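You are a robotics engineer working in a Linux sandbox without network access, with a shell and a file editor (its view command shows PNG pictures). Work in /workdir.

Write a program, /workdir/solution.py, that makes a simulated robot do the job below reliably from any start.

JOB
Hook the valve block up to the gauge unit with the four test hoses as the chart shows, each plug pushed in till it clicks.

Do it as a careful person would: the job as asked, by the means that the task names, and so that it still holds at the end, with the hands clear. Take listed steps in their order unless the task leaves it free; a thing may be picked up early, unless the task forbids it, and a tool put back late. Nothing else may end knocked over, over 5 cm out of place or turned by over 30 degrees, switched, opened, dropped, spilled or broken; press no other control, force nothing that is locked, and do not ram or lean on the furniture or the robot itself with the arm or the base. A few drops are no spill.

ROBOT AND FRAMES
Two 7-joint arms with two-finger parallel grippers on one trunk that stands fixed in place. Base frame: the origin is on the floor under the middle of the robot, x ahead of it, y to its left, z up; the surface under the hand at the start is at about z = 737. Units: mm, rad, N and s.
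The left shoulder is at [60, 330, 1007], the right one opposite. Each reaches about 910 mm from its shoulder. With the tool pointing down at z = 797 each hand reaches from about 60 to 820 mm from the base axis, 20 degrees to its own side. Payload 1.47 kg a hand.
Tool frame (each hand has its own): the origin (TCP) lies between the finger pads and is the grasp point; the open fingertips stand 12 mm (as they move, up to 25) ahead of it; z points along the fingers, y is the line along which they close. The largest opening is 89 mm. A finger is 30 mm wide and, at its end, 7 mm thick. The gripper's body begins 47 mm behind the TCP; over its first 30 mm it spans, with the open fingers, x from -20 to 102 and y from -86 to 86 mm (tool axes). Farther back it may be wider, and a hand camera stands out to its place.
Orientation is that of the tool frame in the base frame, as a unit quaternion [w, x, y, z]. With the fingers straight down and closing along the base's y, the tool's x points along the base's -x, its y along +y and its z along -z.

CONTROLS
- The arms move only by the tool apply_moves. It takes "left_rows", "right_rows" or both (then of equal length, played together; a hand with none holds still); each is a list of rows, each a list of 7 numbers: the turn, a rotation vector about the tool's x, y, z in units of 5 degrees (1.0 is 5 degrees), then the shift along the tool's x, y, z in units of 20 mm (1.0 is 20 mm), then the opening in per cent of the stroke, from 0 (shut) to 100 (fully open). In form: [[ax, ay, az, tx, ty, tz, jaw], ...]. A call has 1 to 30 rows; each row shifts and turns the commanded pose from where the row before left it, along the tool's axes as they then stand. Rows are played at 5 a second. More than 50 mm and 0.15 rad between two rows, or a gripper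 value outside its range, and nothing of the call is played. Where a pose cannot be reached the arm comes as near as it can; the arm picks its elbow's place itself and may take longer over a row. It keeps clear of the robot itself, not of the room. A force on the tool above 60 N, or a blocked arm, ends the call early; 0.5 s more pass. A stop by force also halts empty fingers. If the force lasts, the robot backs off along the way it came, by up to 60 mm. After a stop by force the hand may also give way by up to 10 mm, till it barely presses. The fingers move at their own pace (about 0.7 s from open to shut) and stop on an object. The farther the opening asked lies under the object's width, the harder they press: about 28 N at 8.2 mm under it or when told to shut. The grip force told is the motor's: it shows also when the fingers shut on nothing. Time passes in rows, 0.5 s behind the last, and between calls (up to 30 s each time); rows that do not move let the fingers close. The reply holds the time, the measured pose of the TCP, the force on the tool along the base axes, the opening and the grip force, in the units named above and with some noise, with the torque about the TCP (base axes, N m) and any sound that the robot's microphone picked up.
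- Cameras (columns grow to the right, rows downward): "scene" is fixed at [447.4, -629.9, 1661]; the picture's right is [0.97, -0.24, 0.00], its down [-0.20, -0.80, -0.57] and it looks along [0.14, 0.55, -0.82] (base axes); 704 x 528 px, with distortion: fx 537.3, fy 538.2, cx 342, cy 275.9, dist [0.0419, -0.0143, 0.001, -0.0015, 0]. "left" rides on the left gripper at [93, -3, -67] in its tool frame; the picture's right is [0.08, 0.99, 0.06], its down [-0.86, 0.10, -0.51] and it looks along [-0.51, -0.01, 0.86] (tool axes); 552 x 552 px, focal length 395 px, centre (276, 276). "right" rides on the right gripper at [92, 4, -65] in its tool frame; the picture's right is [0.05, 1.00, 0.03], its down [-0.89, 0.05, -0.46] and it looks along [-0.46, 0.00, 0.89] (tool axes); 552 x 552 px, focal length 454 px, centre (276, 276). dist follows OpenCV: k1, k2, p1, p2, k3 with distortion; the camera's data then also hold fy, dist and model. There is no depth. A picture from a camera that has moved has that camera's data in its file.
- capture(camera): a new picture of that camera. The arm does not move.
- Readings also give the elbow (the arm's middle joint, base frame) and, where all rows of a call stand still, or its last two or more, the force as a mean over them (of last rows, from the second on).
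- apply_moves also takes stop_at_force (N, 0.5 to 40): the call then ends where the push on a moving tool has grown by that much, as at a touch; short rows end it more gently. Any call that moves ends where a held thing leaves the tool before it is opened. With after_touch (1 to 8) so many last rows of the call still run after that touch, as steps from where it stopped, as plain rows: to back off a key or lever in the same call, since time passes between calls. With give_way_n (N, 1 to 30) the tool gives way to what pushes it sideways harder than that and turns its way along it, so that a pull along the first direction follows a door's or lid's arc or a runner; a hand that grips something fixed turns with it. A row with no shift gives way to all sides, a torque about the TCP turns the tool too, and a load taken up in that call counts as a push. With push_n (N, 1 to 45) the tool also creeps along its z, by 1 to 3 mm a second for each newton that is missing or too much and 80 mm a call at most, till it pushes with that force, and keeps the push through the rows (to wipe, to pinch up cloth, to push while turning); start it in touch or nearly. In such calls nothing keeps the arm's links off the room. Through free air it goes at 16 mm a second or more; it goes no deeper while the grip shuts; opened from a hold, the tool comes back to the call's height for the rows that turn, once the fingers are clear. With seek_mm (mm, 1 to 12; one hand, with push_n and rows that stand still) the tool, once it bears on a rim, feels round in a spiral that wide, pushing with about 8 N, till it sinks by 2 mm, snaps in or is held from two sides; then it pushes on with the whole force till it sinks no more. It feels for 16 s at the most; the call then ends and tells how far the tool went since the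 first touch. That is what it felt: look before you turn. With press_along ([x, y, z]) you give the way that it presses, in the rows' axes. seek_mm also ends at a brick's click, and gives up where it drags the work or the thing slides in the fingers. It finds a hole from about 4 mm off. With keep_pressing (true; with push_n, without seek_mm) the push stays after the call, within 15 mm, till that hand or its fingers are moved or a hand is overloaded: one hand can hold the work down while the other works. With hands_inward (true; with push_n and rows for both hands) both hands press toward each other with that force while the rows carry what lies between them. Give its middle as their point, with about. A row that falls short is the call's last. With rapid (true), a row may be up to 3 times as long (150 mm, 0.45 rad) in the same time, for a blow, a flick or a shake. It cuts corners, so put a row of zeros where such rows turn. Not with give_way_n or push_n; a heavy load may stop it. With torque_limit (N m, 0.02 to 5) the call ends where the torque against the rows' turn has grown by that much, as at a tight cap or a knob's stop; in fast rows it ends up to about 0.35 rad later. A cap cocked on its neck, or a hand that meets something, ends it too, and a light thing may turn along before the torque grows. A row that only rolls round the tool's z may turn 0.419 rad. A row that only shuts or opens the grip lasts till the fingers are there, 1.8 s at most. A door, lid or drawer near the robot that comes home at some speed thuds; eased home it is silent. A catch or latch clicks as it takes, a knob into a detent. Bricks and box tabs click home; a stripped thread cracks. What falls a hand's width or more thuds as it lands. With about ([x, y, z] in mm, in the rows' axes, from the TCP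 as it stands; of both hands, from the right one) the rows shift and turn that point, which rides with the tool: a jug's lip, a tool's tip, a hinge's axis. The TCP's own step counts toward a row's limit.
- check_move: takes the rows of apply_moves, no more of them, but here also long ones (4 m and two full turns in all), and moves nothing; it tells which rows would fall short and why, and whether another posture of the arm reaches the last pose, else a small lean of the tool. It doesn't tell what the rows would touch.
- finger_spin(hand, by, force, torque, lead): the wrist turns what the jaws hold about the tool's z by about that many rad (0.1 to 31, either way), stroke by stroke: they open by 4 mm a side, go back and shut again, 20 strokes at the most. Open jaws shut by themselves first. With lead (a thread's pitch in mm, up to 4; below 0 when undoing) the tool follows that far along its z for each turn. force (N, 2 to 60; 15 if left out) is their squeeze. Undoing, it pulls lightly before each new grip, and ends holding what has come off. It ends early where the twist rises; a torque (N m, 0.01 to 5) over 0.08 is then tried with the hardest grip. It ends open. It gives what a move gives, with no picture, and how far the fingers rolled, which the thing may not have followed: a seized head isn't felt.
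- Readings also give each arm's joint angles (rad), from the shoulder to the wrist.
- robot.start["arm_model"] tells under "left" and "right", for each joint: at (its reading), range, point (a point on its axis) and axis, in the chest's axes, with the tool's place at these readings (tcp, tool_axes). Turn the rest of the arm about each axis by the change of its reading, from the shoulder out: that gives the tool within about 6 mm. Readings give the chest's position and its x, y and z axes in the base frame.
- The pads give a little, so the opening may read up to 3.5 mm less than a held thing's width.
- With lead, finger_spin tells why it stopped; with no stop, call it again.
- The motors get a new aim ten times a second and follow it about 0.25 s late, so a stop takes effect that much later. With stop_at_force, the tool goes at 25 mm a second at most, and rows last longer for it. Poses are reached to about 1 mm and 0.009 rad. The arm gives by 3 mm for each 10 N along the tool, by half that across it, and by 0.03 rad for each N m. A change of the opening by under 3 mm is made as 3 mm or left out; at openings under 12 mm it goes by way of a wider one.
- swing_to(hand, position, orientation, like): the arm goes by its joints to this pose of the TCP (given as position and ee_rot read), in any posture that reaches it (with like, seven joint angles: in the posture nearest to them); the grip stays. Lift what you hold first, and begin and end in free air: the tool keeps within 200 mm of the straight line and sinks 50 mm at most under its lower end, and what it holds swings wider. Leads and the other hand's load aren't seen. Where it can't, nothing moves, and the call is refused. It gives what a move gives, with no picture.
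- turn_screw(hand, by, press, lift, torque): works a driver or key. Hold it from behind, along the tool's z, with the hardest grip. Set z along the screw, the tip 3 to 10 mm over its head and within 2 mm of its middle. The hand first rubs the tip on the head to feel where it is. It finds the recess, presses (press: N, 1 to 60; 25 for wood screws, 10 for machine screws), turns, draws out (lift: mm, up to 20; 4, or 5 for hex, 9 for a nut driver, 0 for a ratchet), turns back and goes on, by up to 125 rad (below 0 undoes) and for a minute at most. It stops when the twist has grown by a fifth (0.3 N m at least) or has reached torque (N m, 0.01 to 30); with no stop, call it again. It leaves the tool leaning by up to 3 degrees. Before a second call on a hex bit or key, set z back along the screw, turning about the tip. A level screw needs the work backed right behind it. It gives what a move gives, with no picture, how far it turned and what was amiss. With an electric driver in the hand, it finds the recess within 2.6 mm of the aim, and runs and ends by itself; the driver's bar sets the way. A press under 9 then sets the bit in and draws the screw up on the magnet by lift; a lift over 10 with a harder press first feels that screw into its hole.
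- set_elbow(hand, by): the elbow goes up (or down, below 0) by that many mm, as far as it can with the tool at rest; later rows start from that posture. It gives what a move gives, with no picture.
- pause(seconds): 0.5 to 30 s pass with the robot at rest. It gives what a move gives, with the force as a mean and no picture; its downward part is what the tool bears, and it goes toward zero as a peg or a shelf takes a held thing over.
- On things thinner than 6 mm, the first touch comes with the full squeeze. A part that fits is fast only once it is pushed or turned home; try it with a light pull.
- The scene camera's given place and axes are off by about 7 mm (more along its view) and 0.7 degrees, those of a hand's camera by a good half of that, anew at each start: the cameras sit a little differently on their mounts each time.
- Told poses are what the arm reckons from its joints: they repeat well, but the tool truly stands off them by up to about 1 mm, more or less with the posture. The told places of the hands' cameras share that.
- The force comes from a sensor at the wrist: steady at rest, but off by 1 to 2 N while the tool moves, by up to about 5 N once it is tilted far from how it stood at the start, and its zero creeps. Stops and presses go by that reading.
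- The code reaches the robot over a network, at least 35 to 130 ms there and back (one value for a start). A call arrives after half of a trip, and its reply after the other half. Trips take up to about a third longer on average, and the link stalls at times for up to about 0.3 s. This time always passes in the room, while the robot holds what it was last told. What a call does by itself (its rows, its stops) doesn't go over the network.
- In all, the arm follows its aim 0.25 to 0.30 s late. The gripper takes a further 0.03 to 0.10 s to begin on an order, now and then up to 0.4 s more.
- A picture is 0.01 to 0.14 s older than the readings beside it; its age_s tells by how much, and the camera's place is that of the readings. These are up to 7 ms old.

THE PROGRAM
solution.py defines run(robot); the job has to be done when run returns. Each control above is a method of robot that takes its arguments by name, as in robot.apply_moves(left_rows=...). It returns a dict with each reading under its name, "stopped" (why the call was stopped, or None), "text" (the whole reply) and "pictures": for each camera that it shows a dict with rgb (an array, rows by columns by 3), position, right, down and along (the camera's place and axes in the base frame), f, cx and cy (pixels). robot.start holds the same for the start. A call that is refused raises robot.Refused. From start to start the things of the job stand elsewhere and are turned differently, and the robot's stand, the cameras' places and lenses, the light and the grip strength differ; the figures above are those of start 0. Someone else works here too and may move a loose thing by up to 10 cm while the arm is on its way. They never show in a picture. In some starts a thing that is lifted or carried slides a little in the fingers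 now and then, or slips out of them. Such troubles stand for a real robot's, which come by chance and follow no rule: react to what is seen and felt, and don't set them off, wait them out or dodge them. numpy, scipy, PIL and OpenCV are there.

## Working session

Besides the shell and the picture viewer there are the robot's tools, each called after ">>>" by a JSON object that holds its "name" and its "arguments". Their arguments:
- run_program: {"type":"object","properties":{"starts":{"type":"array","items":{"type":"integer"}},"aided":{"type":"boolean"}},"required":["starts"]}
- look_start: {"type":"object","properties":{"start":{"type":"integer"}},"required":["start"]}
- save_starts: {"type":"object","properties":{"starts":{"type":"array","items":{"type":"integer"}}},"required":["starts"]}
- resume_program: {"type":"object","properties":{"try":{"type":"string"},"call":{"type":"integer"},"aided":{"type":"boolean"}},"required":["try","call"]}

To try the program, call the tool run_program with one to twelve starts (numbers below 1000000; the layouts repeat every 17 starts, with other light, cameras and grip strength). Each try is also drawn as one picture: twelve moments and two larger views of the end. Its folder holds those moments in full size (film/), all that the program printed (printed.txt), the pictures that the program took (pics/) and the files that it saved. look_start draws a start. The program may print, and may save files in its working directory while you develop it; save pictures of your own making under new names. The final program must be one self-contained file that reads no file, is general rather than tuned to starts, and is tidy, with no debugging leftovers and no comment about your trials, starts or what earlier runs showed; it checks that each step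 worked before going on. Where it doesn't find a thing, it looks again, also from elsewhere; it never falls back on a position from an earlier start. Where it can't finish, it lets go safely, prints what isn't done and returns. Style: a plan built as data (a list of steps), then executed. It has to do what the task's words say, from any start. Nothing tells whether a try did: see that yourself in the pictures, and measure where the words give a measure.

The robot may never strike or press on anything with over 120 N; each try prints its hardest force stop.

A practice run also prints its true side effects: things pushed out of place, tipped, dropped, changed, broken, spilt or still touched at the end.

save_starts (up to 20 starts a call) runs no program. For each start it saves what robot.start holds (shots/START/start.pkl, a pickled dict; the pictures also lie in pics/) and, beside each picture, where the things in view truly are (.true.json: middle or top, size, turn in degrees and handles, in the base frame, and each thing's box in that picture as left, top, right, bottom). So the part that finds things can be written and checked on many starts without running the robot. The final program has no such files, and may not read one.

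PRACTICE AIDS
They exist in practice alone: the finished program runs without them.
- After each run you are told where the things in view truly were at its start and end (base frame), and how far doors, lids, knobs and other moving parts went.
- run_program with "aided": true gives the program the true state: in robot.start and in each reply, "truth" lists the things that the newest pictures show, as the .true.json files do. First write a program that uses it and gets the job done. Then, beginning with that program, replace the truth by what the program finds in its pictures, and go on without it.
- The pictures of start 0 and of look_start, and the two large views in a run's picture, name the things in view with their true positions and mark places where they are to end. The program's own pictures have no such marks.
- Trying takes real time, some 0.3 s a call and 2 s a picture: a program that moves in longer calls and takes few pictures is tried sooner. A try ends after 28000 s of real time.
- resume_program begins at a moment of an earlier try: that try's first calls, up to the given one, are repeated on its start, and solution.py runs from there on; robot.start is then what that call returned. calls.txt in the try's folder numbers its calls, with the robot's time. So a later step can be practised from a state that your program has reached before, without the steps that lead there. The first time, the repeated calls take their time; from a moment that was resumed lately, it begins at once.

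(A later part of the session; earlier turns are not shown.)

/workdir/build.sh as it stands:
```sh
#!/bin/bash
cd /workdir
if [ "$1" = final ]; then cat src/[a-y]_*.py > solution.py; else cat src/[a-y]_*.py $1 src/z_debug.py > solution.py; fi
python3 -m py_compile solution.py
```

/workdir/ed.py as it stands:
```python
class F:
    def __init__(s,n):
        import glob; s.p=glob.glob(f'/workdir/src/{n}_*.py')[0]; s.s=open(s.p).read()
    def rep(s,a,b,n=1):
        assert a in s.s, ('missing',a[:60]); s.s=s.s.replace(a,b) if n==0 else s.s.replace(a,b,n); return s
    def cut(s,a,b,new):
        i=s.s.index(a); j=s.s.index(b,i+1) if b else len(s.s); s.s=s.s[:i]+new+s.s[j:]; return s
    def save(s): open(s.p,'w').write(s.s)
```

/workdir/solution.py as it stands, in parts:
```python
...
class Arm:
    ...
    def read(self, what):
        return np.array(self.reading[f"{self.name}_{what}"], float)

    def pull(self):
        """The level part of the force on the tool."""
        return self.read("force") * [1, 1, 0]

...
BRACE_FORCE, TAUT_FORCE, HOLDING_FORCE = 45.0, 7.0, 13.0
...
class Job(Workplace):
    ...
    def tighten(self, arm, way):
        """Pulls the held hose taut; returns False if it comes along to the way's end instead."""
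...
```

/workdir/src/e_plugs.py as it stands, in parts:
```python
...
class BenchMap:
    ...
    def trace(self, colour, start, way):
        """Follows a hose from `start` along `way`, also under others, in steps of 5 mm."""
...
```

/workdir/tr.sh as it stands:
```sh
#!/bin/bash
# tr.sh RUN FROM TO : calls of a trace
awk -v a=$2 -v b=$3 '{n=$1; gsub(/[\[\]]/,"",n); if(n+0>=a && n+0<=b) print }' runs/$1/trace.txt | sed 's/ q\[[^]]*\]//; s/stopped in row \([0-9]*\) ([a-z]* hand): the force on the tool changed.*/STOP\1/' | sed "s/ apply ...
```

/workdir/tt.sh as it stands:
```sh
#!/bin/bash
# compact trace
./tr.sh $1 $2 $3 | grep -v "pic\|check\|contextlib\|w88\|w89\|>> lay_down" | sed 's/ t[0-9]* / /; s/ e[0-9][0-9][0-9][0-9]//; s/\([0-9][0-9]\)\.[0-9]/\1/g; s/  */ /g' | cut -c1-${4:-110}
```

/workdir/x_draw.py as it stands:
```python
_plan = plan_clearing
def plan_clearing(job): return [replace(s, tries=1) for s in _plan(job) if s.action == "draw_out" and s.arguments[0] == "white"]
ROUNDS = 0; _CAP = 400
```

>>> {"name": "run_program", "arguments": {"starts": [14,31,65,99,82], "aided": true}}

```text
start 14: the program ran to its end; ended at 229 s after 109 calls; force stops 0; side effects: none; picture: runs/033_start14/film.png
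truly, at the start (base frame, mm): red gauge hose middle [584.0, -3.0, 736.0]; red hose plug middle [661.0, 251.0, 740.0], turned 60.0 degrees; red hose plug middle [595.0, -228.0, 740.0], turned -50.0 degrees; green gauge hose middle [500.0, -51.0, 735.0]; green hose plug middle [521.0, 195.0, 740.0], turned 113.0 degrees; green hose plug middle [484.0, -307.0, 740.0], turned 66.0 degrees; white gauge hose middle [688.0, -122.0, 735.0]; white hose plug middle [644.0, 153.0, 740.0], turned 100.0 degrees; white hose plug middle [724.0, -397.0, 743.0], turned 148.0 degrees; blue gauge hose middle [556.0, -90.0, 735.0]; blue hose plug middle [558.0, 179.0, 740.0], turned 92.0 degrees; blue hose plug middle [509.0, -359.0, 740.0], turned 80.0 degrees; bag sealer time dial middle [616.0, -589.0, 925.0], turned to 60.0 degrees (shut 0.0, open 120.0)
truly, at the end (base frame, mm): red gauge hose middle [582.0, -5.0, 736.0]; red hose plug middle [661.0, 251.0, 740.0], turned 60.0 degrees; red hose plug middle [554.0, -260.0, 740.0], turned -61.0 degrees; green gauge hose middle [500.0, -51.0, 735.0]; green hose plug middle [521.0, 195.0, 740.0], turned 113.0 degrees; green hose plug middle [484.0, -307.0, 740.0], turned 67.0 degrees; white gauge hose middle [481.0, -23.0, 738.0]; white hose plug middle [323.0, 26.0, 741.0], turned 7.0 degrees; white hose plug middle [545.0, -207.0, 740.0], turned 179.0 degrees; blue gauge hose middle [556.0, -90.0, 735.0]; blue hose plug middle [558.0, 179.0, 740.0], turned 96.0 degrees; blue hose plug middle [509.0, -359.0, 740.0], turned 82.0 degrees; gauge unit middle [743.0, -186.0, 809.0], turned -96.0 degrees; bag sealer time dial middle [616.0, -589.0, 925.0], turned to 60.0 degrees (shut 0.0, open 120.0)
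truly, parts that move: bag sealer time dial turns from 0 (shut) to 120 (open) degrees: 60 at the start, 60 to 60 on the way, 60 at the end
real 341s cpu 12s

start 31: the program ran to its end; ended at 183 s after 100 calls; force stops 0; side effects: none; picture: runs/033_start31/film.png
truly, at the start (base frame, mm): red gauge hose middle [585.0, -4.0, 736.0]; red hose plug middle [661.0, 253.0, 740.0], turned 57.0 degrees; red hose plug middle [595.0, -243.0, 740.0], turned -77.0 degrees; green gauge hose middle [500.0, -51.0, 735.0]; green hose plug middle [520.0, 196.0, 740.0], turned 113.0 degrees; green hose plug middle [484.0, -308.0, 740.0], turned 67.0 degrees; white gauge hose middle [688.0, -122.0, 735.0]; white hose plug middle [644.0, 153.0, 740.0], turned 100.0 degrees; white hose plug middle [724.0, -397.0, 743.0], turned 148.0 degrees; blue gauge hose middle [557.0, -90.0, 735.0]; blue hose plug middle [558.0, 179.0, 740.0], turned 96.0 degrees; blue hose plug middle [509.0, -360.0, 740.0], turned 82.0 degrees
truly, at the end (base frame, mm): red gauge hose middle [585.0, -5.0, 736.0]; red hose plug middle [661.0, 253.0, 740.0], turned 58.0 degrees; red hose plug middle [582.0, -257.0, 740.0], turned 130.0 degrees; green gauge hose middle [500.0, -51.0, 735.0]; green hose plug middle [520.0, 196.0, 740.0], turned 113.0 degrees; green hose plug middle [484.0, -308.0, 740.0], turned 68.0 degrees; white gauge hose middle [534.0, -209.0, 737.0]; white hose plug middle [322.0, -46.0, 740.0], turned 104.0 degrees; blue gauge hose middle [557.0, -90.0, 735.0]; blue hose plug middle [558.0, 179.0, 740.0], turned 98.0 degrees; blue hose plug middle [509.0, -360.0, 740.0], turned 83.0 degrees; gauge unit middle [751.0, -187.0, 809.0], turned -94.0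 degrees
draw_out('white', 'gauge unit'): the hose holds the plug back
real 256s cpu 9s

start 65: the program ran to its end; ended at 188 s after 100 calls; force stops 0; side effects: none; picture: runs/033_start65/film.png
truly, at the start (base frame, mm): red gauge hose middle [586.0, -5.0, 736.0]; red hose plug middle [661.0, 255.0, 740.0], turned 58.0 degrees; red hose plug middle [583.0, -262.0, 740.0], turned -125.0 degrees; green gauge hose middle [495.0, -49.0, 735.0]; green hose plug middle [513.0, 209.0, 740.0], turned 108.0 degrees; green hose plug middle [488.0, -318.0, 740.0], turned 82.0 degrees; white gauge hose middle [688.0, -122.0, 735.0]; white hose plug middle [644.0, 153.0, 740.0], turned 100.0 degrees; white hose plug middle [724.0, -398.0, 743.0], turned 149.0 degrees; blue gauge hose middle [556.0, -90.0, 735.0]; blue hose plug middle [558.0, 180.0, 740.0], turned 98.0 degrees; blue hose plug middle [509.0, -362.0, 740.0], turned 83.0 degrees
truly, at the end (base frame, mm): red gauge hose middle [586.0, -5.0, 736.0]; red hose plug middle [661.0, 255.0, 740.0], turned 58.0 degrees; green gauge hose middle [495.0, -49.0, 735.0]; green hose plug middle [513.0, 209.0, 740.0], turned 109.0 degrees; green hose plug middle [488.0, -318.0, 740.0], turned 82.0 degrees; white gauge hose middle [559.0, -200.0, 737.0]; white hose plug middle [346.0, -36.0, 740.0], turned 106.0 degrees; blue gauge hose middle [556.0, -90.0, 735.0]; blue hose plug middle [558.0, 181.0, 740.0], turned 102.0 degrees; blue hose plug middle [509.0, -362.0, 740.0], turned 84.0 degrees; bag sealer time dial middle [616.0, -589.0, 925.0], turned to 60.0 degrees (shut 0.0, open 120.0)
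truly, parts that move: bag sealer time dial turns from 0 (shut) to 120 (open) degrees: 60 at the start, 60 to 60 on the way, 60 at the end
draw_out('white', 'gauge unit'): the hose holds the plug back
real 260s cpu 9s

start 99: the program ran to its end; ended at 179 s after 96 calls; force stops 0; side effects: none; picture: runs/033_start99/film.png
truly, at the start (base frame, mm): red gauge hose middle [584.0, -3.0, 736.0]; red hose plug middle [661.0, 253.0, 740.0], turned 58.0 degrees; red hose plug middle [596.0, -230.0, 740.0], turned -61.0 degrees; green gauge hose middle [500.0, -50.0, 735.0]; green hose plug middle [518.0, 198.0, 740.0], turned 112.0 degrees; green hose plug middle [484.0, -307.0, 740.0], turned 66.0 degrees; white gauge hose middle [688.0, -122.0, 735.0]; white hose plug middle [644.0, 153.0, 740.0], turned 100.0 degrees; white hose plug middle [724.0, -397.0, 743.0], turned 148.0 degrees; blue gauge hose middle [557.0, -89.0, 735.0]; blue hose plug middle [558.0, 179.0, 740.0], turned 95.0 degrees; blue hose plug middle [509.0, -360.0, 740.0], turned 81.0 degrees
truly, at the end (base frame, mm): red gauge hose middle [560.0, 5.0, 736.0]; red hose plug middle [661.0, 253.0, 740.0], turned 58.0 degrees; red hose plug middle [529.0, -181.0, 740.0], turned -109.0 degrees; green gauge hose middle [486.0, -47.0, 735.0]; green hose plug middle [518.0, 199.0, 740.0], turned 115.0 degrees; green hose plug middle [485.0, -311.0, 740.0], turned 94.0 degrees; white gauge hose middle [460.0, 42.0, 737.0]; white hose plug middle [317.0, 243.0, 740.0], turned 139.0 degrees; white hose plug middle [550.0, -209.0, 740.0], turned 166.0 degrees; blue gauge hose middle [539.0, -86.0, 735.0]; blue hose plug middle [558.0, 180.0, 740.0], turned 101.0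 degrees; blue hose plug middle [509.0, -355.0, 740.0], turned 93.0 degrees; gauge unit middle [745.0, -182.0, 809.0], turned -97.0 degrees; bag sealer time dial middle [616.0, -589.0, 925.0], turned to 60.0 degrees (shut 0.0, open 120.0)
truly, parts that move: bag sealer time dial turns from 0 (shut) to 120 (open) degrees: 60 at the start, 60 to 60 on the way, 60 at the end
real 269s cpu 12s

start 82: the program ran to its end; ended at 183 s after 96 calls; force stops 0; side effects: none; picture: runs/033_start82/film.png
truly, at the start (base frame, mm): red gauge hose middle [586.0, -4.0, 736.0]; red hose plug middle [661.0, 253.0, 740.0], turned 57.0 degrees; red hose plug middle [593.0, -248.0, 740.0], turned -82.0 degrees; green gauge hose middle [499.0, -50.0, 735.0]; green hose plug middle [518.0, 199.0, 740.0], turned 112.0 degrees; green hose plug middle [484.0, -308.0, 740.0], turned 68.0 degrees; white gauge hose middle [688.0, -122.0, 735.0]; white hose plug middle [644.0, 153.0, 740.0], turned 100.0 degrees; white hose plug middle [724.0, -398.0, 743.0], turned 149.0 degrees; blue gauge hose middle [557.0, -90.0, 735.0]; blue hose plug middle [558.0, 180.0, 740.0], turned 96.0 degrees; blue hose plug middle [509.0, -361.0, 740.0], turned 83.0 degrees; gauge unit middle [744.0, -186.0, 810.0], turned -96.0 degrees
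truly, at the end (base frame, mm): red gauge hose middle [582.0, -6.0, 736.0]; red hose plug middle [661.0, 253.0, 740.0], turned 57.0 degrees; red hose plug middle [574.0, -267.0, 740.0], turned 123.0 degrees; green gauge hose middle [499.0, -50.0, 735.0]; green hose plug middle [518.0, 199.0, 740.0], turned 112.0 degrees; green hose plug middle [484.0, -308.0, 740.0], turned 68.0 degrees; white gauge hose middle [518.0, -213.0, 737.0]; white hose plug middle [300.0, -57.0, 740.0], turned 105.0 degrees; white hose plug middle [733.0, -372.0, 743.0], turned 57.0 degrees; blue gauge hose middle [554.0, -90.0, 735.0]; blue hose plug middle [558.0, 181.0, 740.0], turned 101.0 degrees; blue hose plug middle [508.0, -362.0, 740.0], turned 84.0 degrees; gauge unit middle [745.0, -186.0, 809.0], turned -95.0 degrees
draw_out('white', 'gauge unit'): the hose holds the plug back
real 270s cpu 9s
```

```bash
cd /workdir && cat > fh.sh <<'EOF'
#!/bin/bash
# the first free_hose of a run, compact
n=$(grep -m1 ">> free_hose" runs/$1/trace.txt | sed 's/\[\([0-9]*\)\].*/\1/')
./tt.sh $1 $((n+2)) $((n+${2:-60})) 130 | sed 's/\(-\?[0-9]\)\.[0-9]\?/\1/g; s/ w0//' | awk '/free_place|!!/{print; exit} {print}'
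EOF
chmod +x fh.sh; for s in 31 82 14; do echo == $s; ./fh.sh 033_start$s; done
```

```text
== 31
 51 l n30 [432 10 800] F[3 -2 -1] w17 STOP18
[51] >> at_gauge_edge (# right)
 53 r n22 [620 -249 865] F[0 0 0] O[431 10 800][4 -3 -1]
 54 r n9 [646 -252 866] F[0 0 0] O[431 10 800][4 -3 -1]
 55 l n2 [426 13 801] F[9 -7 -2] w17
 56 r n3 [650 -253 867] F[0 0 0] O[426 14 801][9 -6 -2]
 57 r n2 [656 -253 871] F[0 0 -0] O[426 14 801][9 -6 -2]
 58 r n2 [660 -253 874] F[-2 -0 -1] O[423 16 800][3 -3 -0]
 59 l n3 [417 21 800] F[5 -4 -1] w17
 60 l n2 [412 24 801] F[8 -7 -1] w17
 61 r n3 [660 -254 874] F[-12 -0 -1] O[412 24 801][8 -7 -2]
 62 r n3 [666 -254 878] F[-12 -0 -0]
 63 l n30 [349 -36 770] F[2 -2 -0] w17 STOP10
 64 l n3 [346 -33 773] F[12 -8 -1] w17
 65 l n6 [386 -48 768] F[0 0 -0] w17
 66 l n30 [348 -38 771] F[2 -2 -0] w17 STOP5
 67 r n25 [622 -250 864] F[0 0 -0]
 68 r n3 [592 -247 864] F[0 0 -0]
 69 r n3 [592 -247 950] F[-0 0 -0]
[70] == free_place Pose([343 11 758] [90 0 0])
== 82
 51 l n30 [428 8 799] F[2 -1 -0] w17 STOP18
[51] >> at_gauge_edge (# right)
 53 r n22 [621 -250 863] F[-0 -0 -0]
 54 r n9 [647 -252 864] F[-0 0 -0]
 55 l n30 [419 3 762] F[3 -2 -0] w17 STOP5
 56 l n3 [415 7 765] F[8 -6 -0] w17
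 57 l n1 [412 9 765] F[8 -5 -0] w17
 58 l n1 [410 10 765] F[10 -7 -0] w17
 59 r n2 [651 -253 866] F[-0 0 -0] O[410 10 765][9 -7 -0]
 60 r n2 [657 -253 869] F[0 0 -0] O[410 10 765][9 -7 -0]
 61 r n2 [659 -253 871] F[-7 -0 -0] O[410 10 765][9 -7 -0]
 62 r n2 [662 -254 873] F[-10 -1 -0]
 63 l n30 [339 -43 770] F[2 -1 0] w17 STOP8
 64 l n3 [335 -41 774] F[11 -8 -0] w17
 65 l n6 [374 -55 769] F[-0 0 -0] w17
 66 l n30 [337 -45 770] F[2 -1 -0] w17 STOP5
 67 r n22 [622 -250 863] F[-0 -0 0]
 68 r n3 [592 -247 863] F[0 -0 0]
 69 r n3 [592 -247 947] F[-0 0 -0]
[70] == free_place Pose([343 13 756] [90 0 0])
== 14
 51 l n30 [433 10 801] F[4 -2 -0] w17 STOP18
[51] >> at_gauge_edge (# right)
 53 r n22 [622 -247 866] F[-0 -0 -0] O[434 11 800][4 -2 -1]
 54 r n9 [647 -249 866] F[-0 -0 -0] O[434 11 800][4 -2 -1]
 55 l n2 [428 14 801] F[9 -6 -1] w17
 56 r n2 [652 -250 870] F[-0 -0 -0] O[428 13 801][9 -6 -1]
 57 r n2 [657 -250 872] F[-0 0 -0] O[428 13 801][9 -7 -1]
 58 r n2 [658 -251 873] F[-8 -0 -1] O[428 13 801][9 -6 -1]
 59 r n2 [660 -251 875] F[-16 -0 -1]
 60 l n30 [337 -41 770] F[1 -1 -0] w17 STOP12
 61 l n3 [333 -39 774] F[11 -8 -0] w17 O[659 -251 874][-3 0 -0]
 62 l n5 [373 -51 770] F[-0 0 -0] w17
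 63 l n30 [332 -48 772] F[2 -1 -0] w17 STOP5
 64 r n20 [623 -247 866] F[0 0 -0]
 65 r n2 [593 -244 866] F[0 -0 -0]
 66 r n3 [593 -244 949] F[0 -0 -0]
[67] == free_place Pose([323 13 758] [90 0 0])
```

```bash
cd /workdir && cat > e17.py <<'EOF'
from ed import F
f = F('i')
f.rep('''                if not self.tighten(arm, way):
                    return
                push = np.linalg.norm(arm.other.pull())
                hardest = max(hardest, push)
                if push < 0.65 * hardest and hardest > TAUT_FORCE:
                    break
''', '''                push = np.linalg.norm(arm.other.pull())
                hardest = max(hardest, push) if np.linalg.norm(arm.pull()) > TAUT_FORCE else 0.0
                if push < 0.65 * hardest and hardest > TAUT_FORCE:
                    break
                if not self.tighten(arm, way):
                    return
''')
f.save()
EOF
python3 e17.py; ./build.sh x_draw.py && python3 -c "import ast;ast.parse(open('solution.py').read())"
```

```text
(no output)
```

>>> {"name": "run_program", "arguments": {"starts": [14,31,65,82], "aided": true}}

```text
start 14: the program ran to its end; ended at 195 s after 96 calls; force stops 0; side effects: none; picture: runs/034_start14/film.png
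truly, at the start (base frame, mm): red gauge hose middle [584.0, -3.0, 736.0]; red hose plug middle [661.0, 251.0, 740.0], turned 60.0 degrees; red hose plug middle [595.0, -228.0, 740.0], turned -50.0 degrees; green gauge hose middle [500.0, -51.0, 735.0]; green hose plug middle [521.0, 195.0, 740.0], turned 113.0 degrees; green hose plug middle [484.0, -307.0, 740.0], turned 66.0 degrees; white gauge hose middle [688.0, -122.0, 735.0]; white hose plug middle [644.0, 153.0, 740.0], turned 100.0 degrees; white hose plug middle [724.0, -397.0, 743.0], turned 148.0 degrees; blue gauge hose middle [556.0, -90.0, 735.0]; blue hose plug middle [558.0, 179.0, 740.0], turned 92.0 degrees; blue hose plug middle [509.0, -359.0, 740.0], turned 80.0 degrees; bag sealer time dial middle [616.0, -589.0, 925.0], turned to 60.0 degrees (shut 0.0, open 120.0)
truly, at the end (base frame, mm): red gauge hose middle [583.0, -7.0, 736.0]; red hose plug middle [661.0, 251.0, 740.0], turned 60.0 degrees; red hose plug middle [562.0, -263.0, 740.0], turned -58.0 degrees; green gauge hose middle [500.0, -51.0, 735.0]; green hose plug middle [521.0, 195.0, 740.0], turned 113.0 degrees; green hose plug middle [484.0, -307.0, 740.0], turned 67.0 degrees; white gauge hose middle [459.0, 36.0, 737.0]; white hose plug middle [318.0, 246.0, 740.0], turned 115.0 degrees; white hose plug middle [546.0, -202.0, 741.0], turned 177.0 degrees; blue gauge hose middle [556.0, -90.0, 735.0]; blue hose plug middle [558.0, 179.0, 740.0], turned 96.0 degrees; blue hose plug middle [509.0, -360.0, 740.0], turned 82.0 degrees; gauge unit middle [743.0, -186.0, 809.0], turned -96.0 degrees; bag sealer time dial middle [616.0, -589.0, 925.0], turned to 60.0 degrees (shut 0.0, open 120.0)
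truly, parts that move: bag sealer time dial turns from 0 (shut) to 120 (open) degrees: 60 at the start, 60 to 60 on the way, 60 at the end
real 333s cpu 11s

start 31: the program ran to its end; ended at 168 s after 93 calls; force stops 0; side effects: none; picture: runs/034_start31/film.png
truly, at the start (base frame, mm): red gauge hose middle [585.0, -4.0, 736.0]; red hose plug middle [661.0, 253.0, 740.0], turned 57.0 degrees; red hose plug middle [595.0, -243.0, 740.0], turned -77.0 degrees; green gauge hose middle [500.0, -51.0, 735.0]; green hose plug middle [520.0, 196.0, 740.0], turned 113.0 degrees; green hose plug middle [484.0, -308.0, 740.0], turned 67.0 degrees; white gauge hose middle [688.0, -122.0, 735.0]; white hose plug middle [644.0, 153.0, 740.0], turned 100.0 degrees; white hose plug middle [724.0, -397.0, 743.0], turned 148.0 degrees; blue gauge hose middle [557.0, -90.0, 735.0]; blue hose plug middle [558.0, 179.0, 740.0], turned 96.0 degrees; blue hose plug middle [509.0, -360.0, 740.0], turned 82.0 degrees
truly, at the end (base frame, mm): red gauge hose middle [563.0, 5.0, 736.0]; red hose plug middle [661.0, 253.0, 740.0], turned 58.0 degrees; red hose plug middle [546.0, -191.0, 742.0], turned -171.0 degrees; green gauge hose middle [490.0, -51.0, 735.0]; green hose plug middle [520.0, 196.0, 740.0], turned 114.0 degrees; green hose plug middle [486.0, -315.0, 740.0], turned 90.0 degrees; white gauge hose middle [459.0, 12.0, 738.0]; white hose plug middle [324.0, 242.0, 740.0], turned 86.0 degrees; white hose plug middle [552.0, -220.0, 740.0], turned 62.0 degrees; blue gauge hose middle [546.0, -89.0, 735.0]; blue hose plug middle [558.0, 180.0, 740.0], turned 100.0 degrees; blue hose plug middle [509.0, -360.0, 740.0], turned 88.0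 degrees; gauge unit middle [755.0, -188.0, 809.0], turned -93.0 degrees
real 295s cpu 11s

start 65: the program ran to its end; ended at 195 s after 98 calls; force stops 0; side effects: none; picture: runs/034_start65/film.png
truly, at the start (base frame, mm): red gauge hose middle [586.0, -5.0, 736.0]; red hose plug middle [661.0, 255.0, 740.0], turned 58.0 degrees; red hose plug middle [583.0, -262.0, 740.0], turned -125.0 degrees; green gauge hose middle [495.0, -49.0, 735.0]; green hose plug middle [513.0, 209.0, 740.0], turned 108.0 degrees; green hose plug middle [488.0, -318.0, 740.0], turned 82.0 degrees; white gauge hose middle [688.0, -122.0, 735.0]; white hose plug middle [644.0, 153.0, 740.0], turned 100.0 degrees; white hose plug middle [724.0, -398.0, 743.0], turned 149.0 degrees; blue gauge hose middle [556.0, -90.0, 735.0]; blue hose plug middle [558.0, 180.0, 740.0], turned 98.0 degrees; blue hose plug middle [509.0, -362.0, 740.0], turned 83.0 degrees
truly, at the end (base frame, mm): red gauge hose middle [583.0, -4.0, 736.0]; red hose plug middle [661.0, 255.0, 740.0], turned 58.0 degrees; red hose plug middle [551.0, -267.0, 740.0], turned -69.0 degrees; green gauge hose middle [495.0, -49.0, 735.0]; green hose plug middle [513.0, 210.0, 740.0], turned 109.0 degrees; green hose plug middle [488.0, -318.0, 740.0], turned 82.0 degrees; white gauge hose middle [483.0, 6.0, 738.0]; white hose plug middle [365.0, 246.0, 740.0], turned 82.0 degrees; white hose plug middle [560.0, -219.0, 740.0], turned 43.0 degrees; blue gauge hose middle [556.0, -90.0, 735.0]; blue hose plug middle [558.0, 181.0, 740.0], turned 102.0 degrees; blue hose plug middle [509.0, -362.0, 740.0], turned 84.0 degrees; gauge unit middle [764.0, -187.0, 809.0], turned -90.0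 degrees; bag sealer time dial middle [616.0, -589.0, 925.0], turned to 60.0 degrees (shut 0.0, open 120.0)
truly, parts that move: bag sealer time dial turns from 0 (shut) to 120 (open) degrees: 60 at the start, 60 to 60 on the way, 60 at the end
real 354s cpu 11s

start 82: the program ran to its end; ended at 183 s after 94 calls; force stops 0; side effects: none; picture: runs/034_start82/film.png
truly, at the start (base frame, mm): red gauge hose middle [586.0, -4.0, 736.0]; red hose plug middle [661.0, 253.0, 740.0], turned 57.0 degrees; red hose plug middle [593.0, -248.0, 740.0], turned -82.0 degrees; green gauge hose middle [499.0, -50.0, 735.0]; green hose plug middle [518.0, 199.0, 740.0], turned 112.0 degrees; green hose plug middle [484.0, -308.0, 740.0], turned 68.0 degrees; white gauge hose middle [688.0, -122.0, 735.0]; white hose plug middle [644.0, 153.0, 740.0], turned 100.0 degrees; white hose plug middle [724.0, -398.0, 743.0], turned 149.0 degrees; blue gauge hose middle [557.0, -90.0, 735.0]; blue hose plug middle [558.0, 180.0, 740.0], turned 96.0 degrees; blue hose plug middle [509.0, -361.0, 740.0], turned 83.0 degrees; gauge unit middle [744.0, -186.0, 810.0], turned -96.0 degrees
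truly, at the end (base frame, mm): red gauge hose middle [559.0, 6.0, 736.0]; red hose plug middle [661.0, 253.0, 740.0], turned 58.0 degrees; red hose plug middle [538.0, -193.0, 742.0], turned -177.0 degrees; green gauge hose middle [489.0, -46.0, 735.0]; green hose plug middle [518.0, 201.0, 740.0], turned 117.0 degrees; green hose plug middle [486.0, -312.0, 740.0], turned 95.0 degrees; white gauge hose middle [471.0, 4.0, 738.0]; white hose plug middle [426.0, 249.0, 740.0], turned 64.0 degrees; white hose plug middle [543.0, -222.0, 740.0], turned 59.0 degrees; blue gauge hose middle [543.0, -86.0, 735.0]; blue hose plug middle [558.0, 181.0, 740.0], turned 102.0 degrees; blue hose plug middle [508.0, -355.0, 740.0], turned 94.0 degrees; gauge unit middle [756.0, -189.0, 809.0], turned -92.0 degrees
real 334s cpu 11s
```

```bash
cd /workdir && for s in 31 65 82 14; do echo == $s; ./fh.sh 034_start$s | tail -n +9; done
```

```text
== 31
 59 r n3 [662 -254 874] F[-8 -0 -1]
 60 l n30 [345 -37 770] F[3 -2 -0] w17 STOP11
 61 l n3 [342 -34 773] F[11 -8 -1] w17
 62 r n5 [667 -255 876] F[-13 0 -1] O[336 -31 770][3 -2 -0]
 63 l n3 [329 -26 771] F[4 -3 -0] w17 O[667 -255 876][-12 -0 -1]
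 64 l n2 [323 -22 771] F[6 -4 -0] w17 O[667 -255 876][-13 0 -1]
 65 l n2 [320 -19 772] F[8 -6 -0] w17 O[667 -255 877][-12 0 -1]
 66 r n3 [673 -256 880] F[-11 0 -2] O[316 -17 771][3 -2 -0]
 67 l n3 [308 -11 771] F[4 -3 -0] w17 O[672 -256 880][-11 -0 -2]
 68 l n2 [299 -4 770] F[-0 -0 -0] w17 O[674 -257 881][-8 -1 -1]
 69 l n20 [300 262 778] F[0 -0 -0] w17 O[674 -257 881][-8 -1 -1]
 70 r n30 [627 -250 864] F[0 0 0]
 71 r n2 [624 -250 864] F[0 0 0]
 72 r n2 [594 -246 864] F[0 0 0]
 73 r n3 [593 -247 949] F[-0 -0 -0]
[74] == free_place Pose([323 231 758] [90 0 0])
== 65
 59 r n2 [658 -254 871] F[-7 -0 -1] O[418 7 765][10 -7 -0]
 60 r n3 [662 -255 873] F[-10 -1 -2]
 61 l n30 [344 -41 770] F[3 -2 -0] w17 STOP8
 62 l n3 [341 -38 773] F[11 -8 -1] w17
 63 r n5 [668 -256 875] F[-11 -2 -4] O[335 -35 770][3 -2 -0]
 64 l n3 [327 -29 770] F[3 -2 -0] w17 O[668 -255 876][-11 -2 -3]
 65 l n3 [322 -26 772] F[9 -6 -0] w17 O[668 -255 876][-11 -2 -3]
 66 r n3 [673 -254 879] F[-10 -0 -2] O[320 -24 771][5 -4 -0]
 67 l n2 [317 -22 772] F[10 -7 -0] w17 O[674 -253 881][-11 0 -1]
 68 r n2 [679 -254 884] F[-10 0 -1] O[317 -22 772][10 -6 -1]
 69 r n3 [685 -254 887] F[-9 0 -1] O[317 -22 772][10 -7 -0]
 70 r n2 [690 -255 889] F[-8 1 -3] O[317 -22 772][10 -7 -0]
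 71 r n3 [696 -255 892] F[-8 2 -1] O[317 -22 772][10 -7 -0]
 72 r n2 [702 -256 897] F[-6 0 -1] O[317 -21 772][9 -6 -0]
 73 l n6 [357 -37 769] F[0 -0 -0] w17 O[702 -256 897][-6 0 -1]
 74 l n30 [294 218 776] F[0 -0 -0] w17 O[702 -256 897][-6 1 -1]
 75 l n3 [300 262 776] F[0 -0 -0] w17 O[702 -256 897][-6 0 -1]
 76 r n30 [653 -252 868] F[0 -0 -0]
 77 r n16 [623 -250 864] F[0 -0 -0]
 78 r n2 [593 -246 864] F[0 -0 -0]
 79 r n3 [593 -246 948] F[-0 0 -0]
[80] == free_place Pose([364 232 757 ] [90 0 0])
== 82
 59 r n2 [660 -253 872] F[-2 0 -0]
 60 l n30 [359 -29 766] F[3 -2 -0] w17 STOP9
 61 l n3 [355 -26 770] F[10 -8 -0] w17
 62 r n4 [663 -254 874] F[-10 -1 -1]
 63 l n30 [317 -54 772] F[0 -0 0] w17 STOP5
 64 l n3 [314 -48 774] F[11 -6 -0] w17 O[662 -254 874][-4 -0 0]
 65 r n4 [669 -255 878] F[-10 -0 -1]
 66 l n30 [296 -69 775] F[2 -1 -0] w17 STOP4
 67 l n3 [292 -66 777] F[11 -6 -0] w17 O[667 -255 878][-5 -0 0]
 68 r n4 [675 -256 882] F[-10 -1 0] O[287 -64 775][4 -2 -0]
 69 l n2 [279 -60 774] F[5 -3 -0] w17 O[675 -256 882][-10 -1 0]
 70 l n2 [269 -55 774] F[0 -0 -0] w17 O[675 -256 881][-9 -2 -2]
 71 l n23 [301 264 776] F[0 -0 -0] w17 O[676 -257 881][-8 -2 -0]
 72 r n30 [625 -250 864] F[-0 0 -0]
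 73 r n1 [624 -249 863] F[-0 -0 -0]
 74 r n2 [592 -246 864] F[0 0 -0]
 75 r n3 [593 -247 948] F[-0 0 -0]
[76] == free_place Pose([422 233 756] [90 0 0])
== 14
 60 r n2 [658 -250 873] F[-7 -0 -0] O[418 6 766][10 -7 -0]
 61 r n2 [660 -250 875] F[-14 -0 -2]
 62 l n30 [338 -44 772] F[2 -2 -0] w17 STOP9
 63 l n3 [335 -42 775] F[11 -7 -1] w17 O[659 -250 874][-4 0 -0]
 64 r n6 [666 -251 878] F[-14 -0 -1]
 65 l n30 [284 -75 775] F[2 -1 0] w17 STOP6
 66 l n3 [280 -72 778] F[11 -6 -0] w17 O[659 -250 874][-15 -0 -1]
 67 r n7 [679 -252 884] F[-11 -0 -3] O[280 -72 778][10 -5 -0]
 68 r n2 [684 -253 887] F[-9 0 -3] O[280 -72 778][10 -5 -0]
 69 r n2 [690 -253 891] F[-9 -0 -2] O[280 -72 778][11 -5 -0]
 70 r n2 [696 -254 894] F[-9 -0 -2] O[280 -72 778][11 -5 -0]
 71 r n3 [701 -254 898] F[-7 0 -2] O[280 -72 778][12 -5 -0]
 72 l n6 [321 -81 775] F[-0 0 -0] w17 O[702 -254 899][-6 0 -1]
 73 l n30 [300 264 778] F[-0 -0 -0] w17 O[702 -254 899][-6 0 -1]
 74 r n30 [653 -250 870] F[0 -0 -0]
 75 r n13 [629 -247 869] F[0 -0 -0]
 76 r n2 [599 -244 868] F[0 -0 -0]
 77 r n3 [598 -244 951] F[-0 -0 -0]
[78] == free_place Pose([323 233 757] [115 0 0])
```

```bash
cd /workdir && cp -r src bak/src_034
sed -n 50,140p src/a_geometry.py; cat src/b_ports.py
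```

```text
    return v / np.linalg.norm(v, axis=-1, keepdims=True)


def heading(yaw):
    return np.array([np.cos(np.radians(yaw)), np.sin(np.radians(yaw)), 0.0])


def yaw_of(v):
    return float(np.degrees(np.arctan2(v[1], v[0])))


def wrap(angle):
    return (angle + 180.0) % 360.0 - 180.0


def tool_axes(yaw, pitch=0.0, roll=0.0):
    """Tool facing `yaw` with its camera behind it; the fingers lean that way by `pitch`."""
    turn = Rotation.from_euler("ZXY", [yaw, roll, -pitch], degrees=True)
    return turn.as_matrix() @ np.diag([-1.0, 1.0, -1.0])


def angle_between(a, b):
    return float(np.degrees(Rotation.from_matrix(a.T @ b).magnitude()))


class View:
    """A hand camera's picture. `mount` holds the camera's measured turn and shift on its bracket."""

    def __init__(self, picture, mount=np.zeros(6)):
        self.rgb = np.ascontiguousarray(picture["rgb"])
        self.focal = float(picture["f"])
        self.middle = np.array([picture["cx"], picture["cy"]], float) - 0.5
        told = np.array([picture["right"], picture["down"], picture["along"]], float).T
        self.told = np.array(picture["position"], float), Rotation.from_matrix(told).as_matrix()
        self.remount(mount)

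    def remount(self, mount):
        self.origin = self.told[0] + self.told[1] @ mount[3:]
        self.axes = self.told[1] @ Rotation.from_rotvec(np.radians(mount[:3])).as_matrix()

    def project(self, points):
        local = (np.asarray(points, float) - self.origin) @ self.axes
        return local[..., :2] / np.maximum(local[..., 2:], 1.0) * self.focal + self.middle

    def shows(self, points, margin=0.0):
        pixels = self.project(points)
        size = np.array(self.rgb.shape[1::-1]) - 1
        return np.all((pixels >= margin) & (pixels <= size - margin), axis=-1)

    def ray(self, pixels):
        flat = (np.asarray(pixels, float) - self.middle) / self.focal
        return unit(np.concatenate([flat, np.ones_like(flat[..., :1])], -1) @ self.axes.T)

    def meet(self, pixels, point, normal):
        """Where the rays through the pixels meet a plane."""
        rays = self.ray(pixels)
        return self.origin + rays * (((point - self.origin) @ normal) / (rays @ normal))[..., None]

    def sample(self, points, image=None):
        """The picture's values at a two-dimensional array of points in space."""
        return sample_pixels(self.rgb if image is None else image, self.project(points))


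def sample_pixels(image, pixels):
    pixels = np.clip(pixels, -1e4, 1e4).astype(np.float32)
    return cv2.remap(image.astype(np.float32), pixels[..., 0], pixels[..., 1], cv2.INTER_LINEAR,
                     borderMode=cv2.BORDER_REPLICATE)


def flat_grid(half_width, half_height, step):
    columns, rows = (step * np.arange(-round(h / step), round(h / step) + 1) for h in (half_width, half_height))
    return np.meshgrid(columns, rows)


def plane_grid(middle, right, down, half_width, half_height, step):
    u, v = flat_grid(half_width, half_height, step)
    return middle + u[..., None] * right + v[..., None] * down


def peak_of(score):
    """Offset (columns, rows) of a map's highest point from its middle; None if it lies on the border."""
    row, column = np.unravel_index(np.argmax(score), score.shape)
    if not (0 < row < score.shape[0] - 1 and 0 < column < score.shape[1] - 1):
        return None
    lines = score[row, column - 1:column + 2], score[row - 1:row + 2, column]
    fine = [0.5 * (a - c) / min(a - 2 * b + c, -1e-9) for a, b, c in lines]
    return np.array([column, row]) + fine - (np.array(score.shape[::-1]) - 1) / 2


# ---------------------------------------------------------------- ports

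@dataclass
class Panel:
    """The upright face of a unit with its row of four ports; `yaw` points into the face."""
    kind: str
    middle: np.ndarray
    yaw: float
    scale: float = 1.0

    @property
    def inward(self):
        return heading(self.yaw)

    @property
    def rightward(self):
        return heading(self.yaw - 90.0)

    @property
    def bench(self):
        return self.middle[2] - PORT_HEIGHT[self.kind] * self.scale

    def port(self, index):
        return self.middle + (index - 1.5) * PORT_PITCH[self.kind] * self.scale * self.rightward

    def label(self, index):
        return self.port(index) + LABEL_RISE[self.kind] * self.scale * UP

    def marks(self):
        """The four rings, then the four labels."""
        return np.array([self.port(i) for i in range(4)] + [self.label(i) for i in range(4)])

    def patch(self, middle, half_width, half_height, step):
        return plane_grid(middle, self.rightward * self.scale, -UP * self.scale, half_width, half_height, step)


def ring_depth(u, v):
    """How far a point of the face lies inside a port's hexagonal ring."""
    reach = np.maximum(np.abs(v), 0.866 * np.abs(u) + 0.5 * np.abs(v))
    return np.minimum(RING_FLATS[0] / 2 - reach, reach - RING_FLATS[1] / 2)


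def label_depth(u, v):
    return np.minimum(LABEL_SIZE[0] / 2 - np.abs(u), LABEL_SIZE[1] / 2 - np.abs(v))


def face_brightness(view):
    """Rings and labels stand out in blue from both the dark and the yellow paint."""
    return np.sqrt(view.rgb[..., 2].astype(np.float32) + 4.0)


def is_yellow(rgb):
    return rgb[..., 0] + rgb[..., 1] > 3.4 * rgb[..., 2]


def port_candidates(view):
    """Places that look like a ring under a label, as (score, pixel, distance ahead, kind)."""
    u, v = flat_grid(16, 23, 1.0)
    v = v - 11
    label = np.clip(label_depth(u, v + 22) + 0.5, 0, 1) - 0.45 * (label_depth(1.6 * u, v + 22) > 2)
    pattern = cv2.GaussianBlur((label + 0.8 * np.clip(ring_depth(u, v) + 0.5, 0, 1)).astype(np.float32), (0, 0), 0.7)
    bright, found = face_brightness(view), []
    for distance in np.geomspace(200, 560, 14):
        middle = view.origin + distance * AHEAD - 0.65 * distance * UP
        grid = plane_grid(middle, -LEFT, -UP, 0.95 * distance, 0.45 * distance, 1.0)
        score = cv2.matchTemplate(view.sample(grid, bright), pattern, cv2.TM_CCOEFF_NORMED)
        for row, column in np.argwhere((score > 0.55) & (score == ndimage.maximum_filter(score, 21))):
            point = grid[row + 34, column + 16]
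            if view.shows(point, 6):
                paint = view.sample(plane_grid(point - 17 * UP, LEFT, UP, 12, 4, 2.0))
                kind = GAUGE if is_yellow(np.median(paint, axis=(0, 1))) else BLOCK
                found.append((score[row, column], view.project(point), distance, kind))
    kept = []
    for candidate in sorted(found, key=lambda c: -c[0]):
        if all(np.linalg.norm(candidate[1] - other[1]) > 18 for other in kept):
            kept.append(candidate)
    return kept


def measure_marks(view, panel, reach=4.0):
    """Pixels of the rings and labels that are seen within `reach` of where `panel` expects them."""
    step, bright, seen = 0.25, face_brightness(view), {}
    u, v = flat_grid(13, 11.5, step)
    depths = ring_depth(u, v), label_depth(u, v)
    for number, point in enumerate(panel.marks()):
        if not view.shows(panel.patch(point, 11, 11, 11)).all():
            continue
        depth = depths[number // 4]
        edges = (depth * np.exp(-0.5 * (depth / 0.7) ** 2)).astype(np.float32)
        band = np.abs(depth) < 1.8
        edges[band] -= edges[band].mean()
        edges[~band] = 0
        patch = view.sample(panel.patch(point, 13 + reach, 11.5 + reach, step), bright)
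        shift = peak_of(cv2.matchTemplate(patch - patch.mean(), edges, cv2.TM_CCORR))
        if shift is None:
            continue
        point = point + (shift[0] * panel.rightward - shift[1] * UP) * step * panel.scale
        values = view.sample(panel.patch(point, 13, 11.5, step), bright)[band]
        if values.std() > 0 and np.corrcoef(values, np.tanh(depth[band] / 0.7))[0, 1] > 0.72:
            seen[number] = view.project(point)
    return seen


def mark_errors(view, panel, seen):
    return view.project(panel.marks()[list(seen)]) - np.array(list(seen.values()))


def fit_panel(panel, sightings, trust=(300.0, 300.0, 30.0)):
    """Places a panel by (view, marks) pairs; `trust` is how far off it may be in place, height and yaw."""
    def placed(x):
        return replace(panel, middle=panel.middle + x[:3], yaw=panel.yaw + x[3])

    def errors(x):
        misses = [mark_errors(view, placed(x), seen).ravel() for view, seen in sightings if seen]
        return np.concatenate(misses + [0.4 * x / [trust[0], *trust]])

    start = least_squares(errors, np.zeros(4)).x
    return placed(least_squares(errors, start, loss="soft_l1", f_scale=0.6).x)


def track_panel(view, panel, reach=9.0, trust=(300.0, 300.0, 30.0)):
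    """Refits a panel that stands about where it is expected; returns it with the marks that agree."""
    seen = {}
    for window in (reach, 4.0, 2.0):
        seen = measure_marks(view, panel, window)
        if len(seen) < 2:
            return panel, {}
        panel = fit_panel(panel, [(view, seen)], trust)
    misses = np.linalg.norm(mark_errors(view, panel, seen), axis=1)
    return panel, {number: pixel for (number, pixel), miss in zip(seen.items(), misses) if miss < 3.0}


def sighted(view, panel):
    """The panel nudged to where a close view shows it, which takes out what the arm's readings are off by."""
    return fit_panel(panel, [(view, measure_marks(view, panel, 4.0))], (0.6, 0.6, 0.1))


def find_panel(view, kind, scale=1.0):
    """Searches a picture for the four ports of a unit."""
    candidates = sorted([c for c in port_candidates(view) if c[3] == kind][:7], key=lambda c: -c[1][0])
    best, most = None, 6
    for a, b in itertools.combinations(candidates, 2):
        distance = (a[2] + b[2]) / 2 * scale
        ends = view.meet([a[1], b[1]], view.origin + distance * AHEAD, AHEAD)
        steps = (ends[0, 1] - ends[1, 1]) / (PORT_PITCH[kind] * scale)
        if not 2.3 < steps < 3.7 or abs(ends[0, 2] - ends[1, 2]) > 0.35 * (ends[0, 1] - ends[1, 1]):
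            continue
        guess = fit_panel(Panel(kind, ends.mean(0), 0.0, scale), [(view, {0: a[1], 3: b[1]})])
        guess, seen = track_panel(view, guess, 5.0)
        if len(seen) > most:
            best, most = guess, len(seen)
    return best


def panel_by_labels(view, panel, reach=135.0):
    """Searches for the gauge unit's four labels, light on yellow, about where it last stood."""
    paper = ~is_yellow(view.rgb.astype(np.float32))
    u, v = (x.ravel()[[0, 1, 2, 3, 5, 6, 7, 8]] for x in flat_grid(1, 1, 1.0))
    shifts = plane_grid(np.zeros(3), AHEAD, LEFT, reach, reach, 2.5).reshape(-1, 1, 3)
    found = []
    for turn in np.arange(-30.0, 30.1, 2.0):
        turned = replace(panel, yaw=panel.yaw + turn)
        border = panel.scale * (np.outer(u, turned.rightward) + np.outer(v, UP))
        inside, outside = (view.sample(shifts + (turned.marks()[4:, None] + size * border).reshape(-1, 3), paper)
                           for size in (6.0, 11.0))
        score = (inside - outside).mean(-1)
        found.append((score.max(), replace(turned, middle=panel.middle + shifts[np.argmax(score), 0])))
    score, panel = max(found, key=lambda pair: pair[0])
    return panel if score > 0.8 else None


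def calibrate(panel, sightings):
    """Solves for the panel, its scale and the camera's seat on its bracket from several views."""
    def placed(x):
        return replace(panel, middle=panel.middle + x[6:9], yaw=panel.yaw + x[9], scale=x[10])

    def errors(x):
        for view, _ in sightings:
            view.remount(x[:6])
        misses = [mark_errors(view, placed(x), seen).ravel() for view, seen in sightings]
        return np.concatenate(misses + [x[:3] / 0.5, x[3:6] / 5.0])

    start = least_squares(errors, np.r_[np.zeros(10), panel.scale]).x
    solved = least_squares(errors, start, loss="soft_l1").x
    return placed(solved), solved[:6], float(np.sqrt(np.mean(errors(solved) ** 2)))
```

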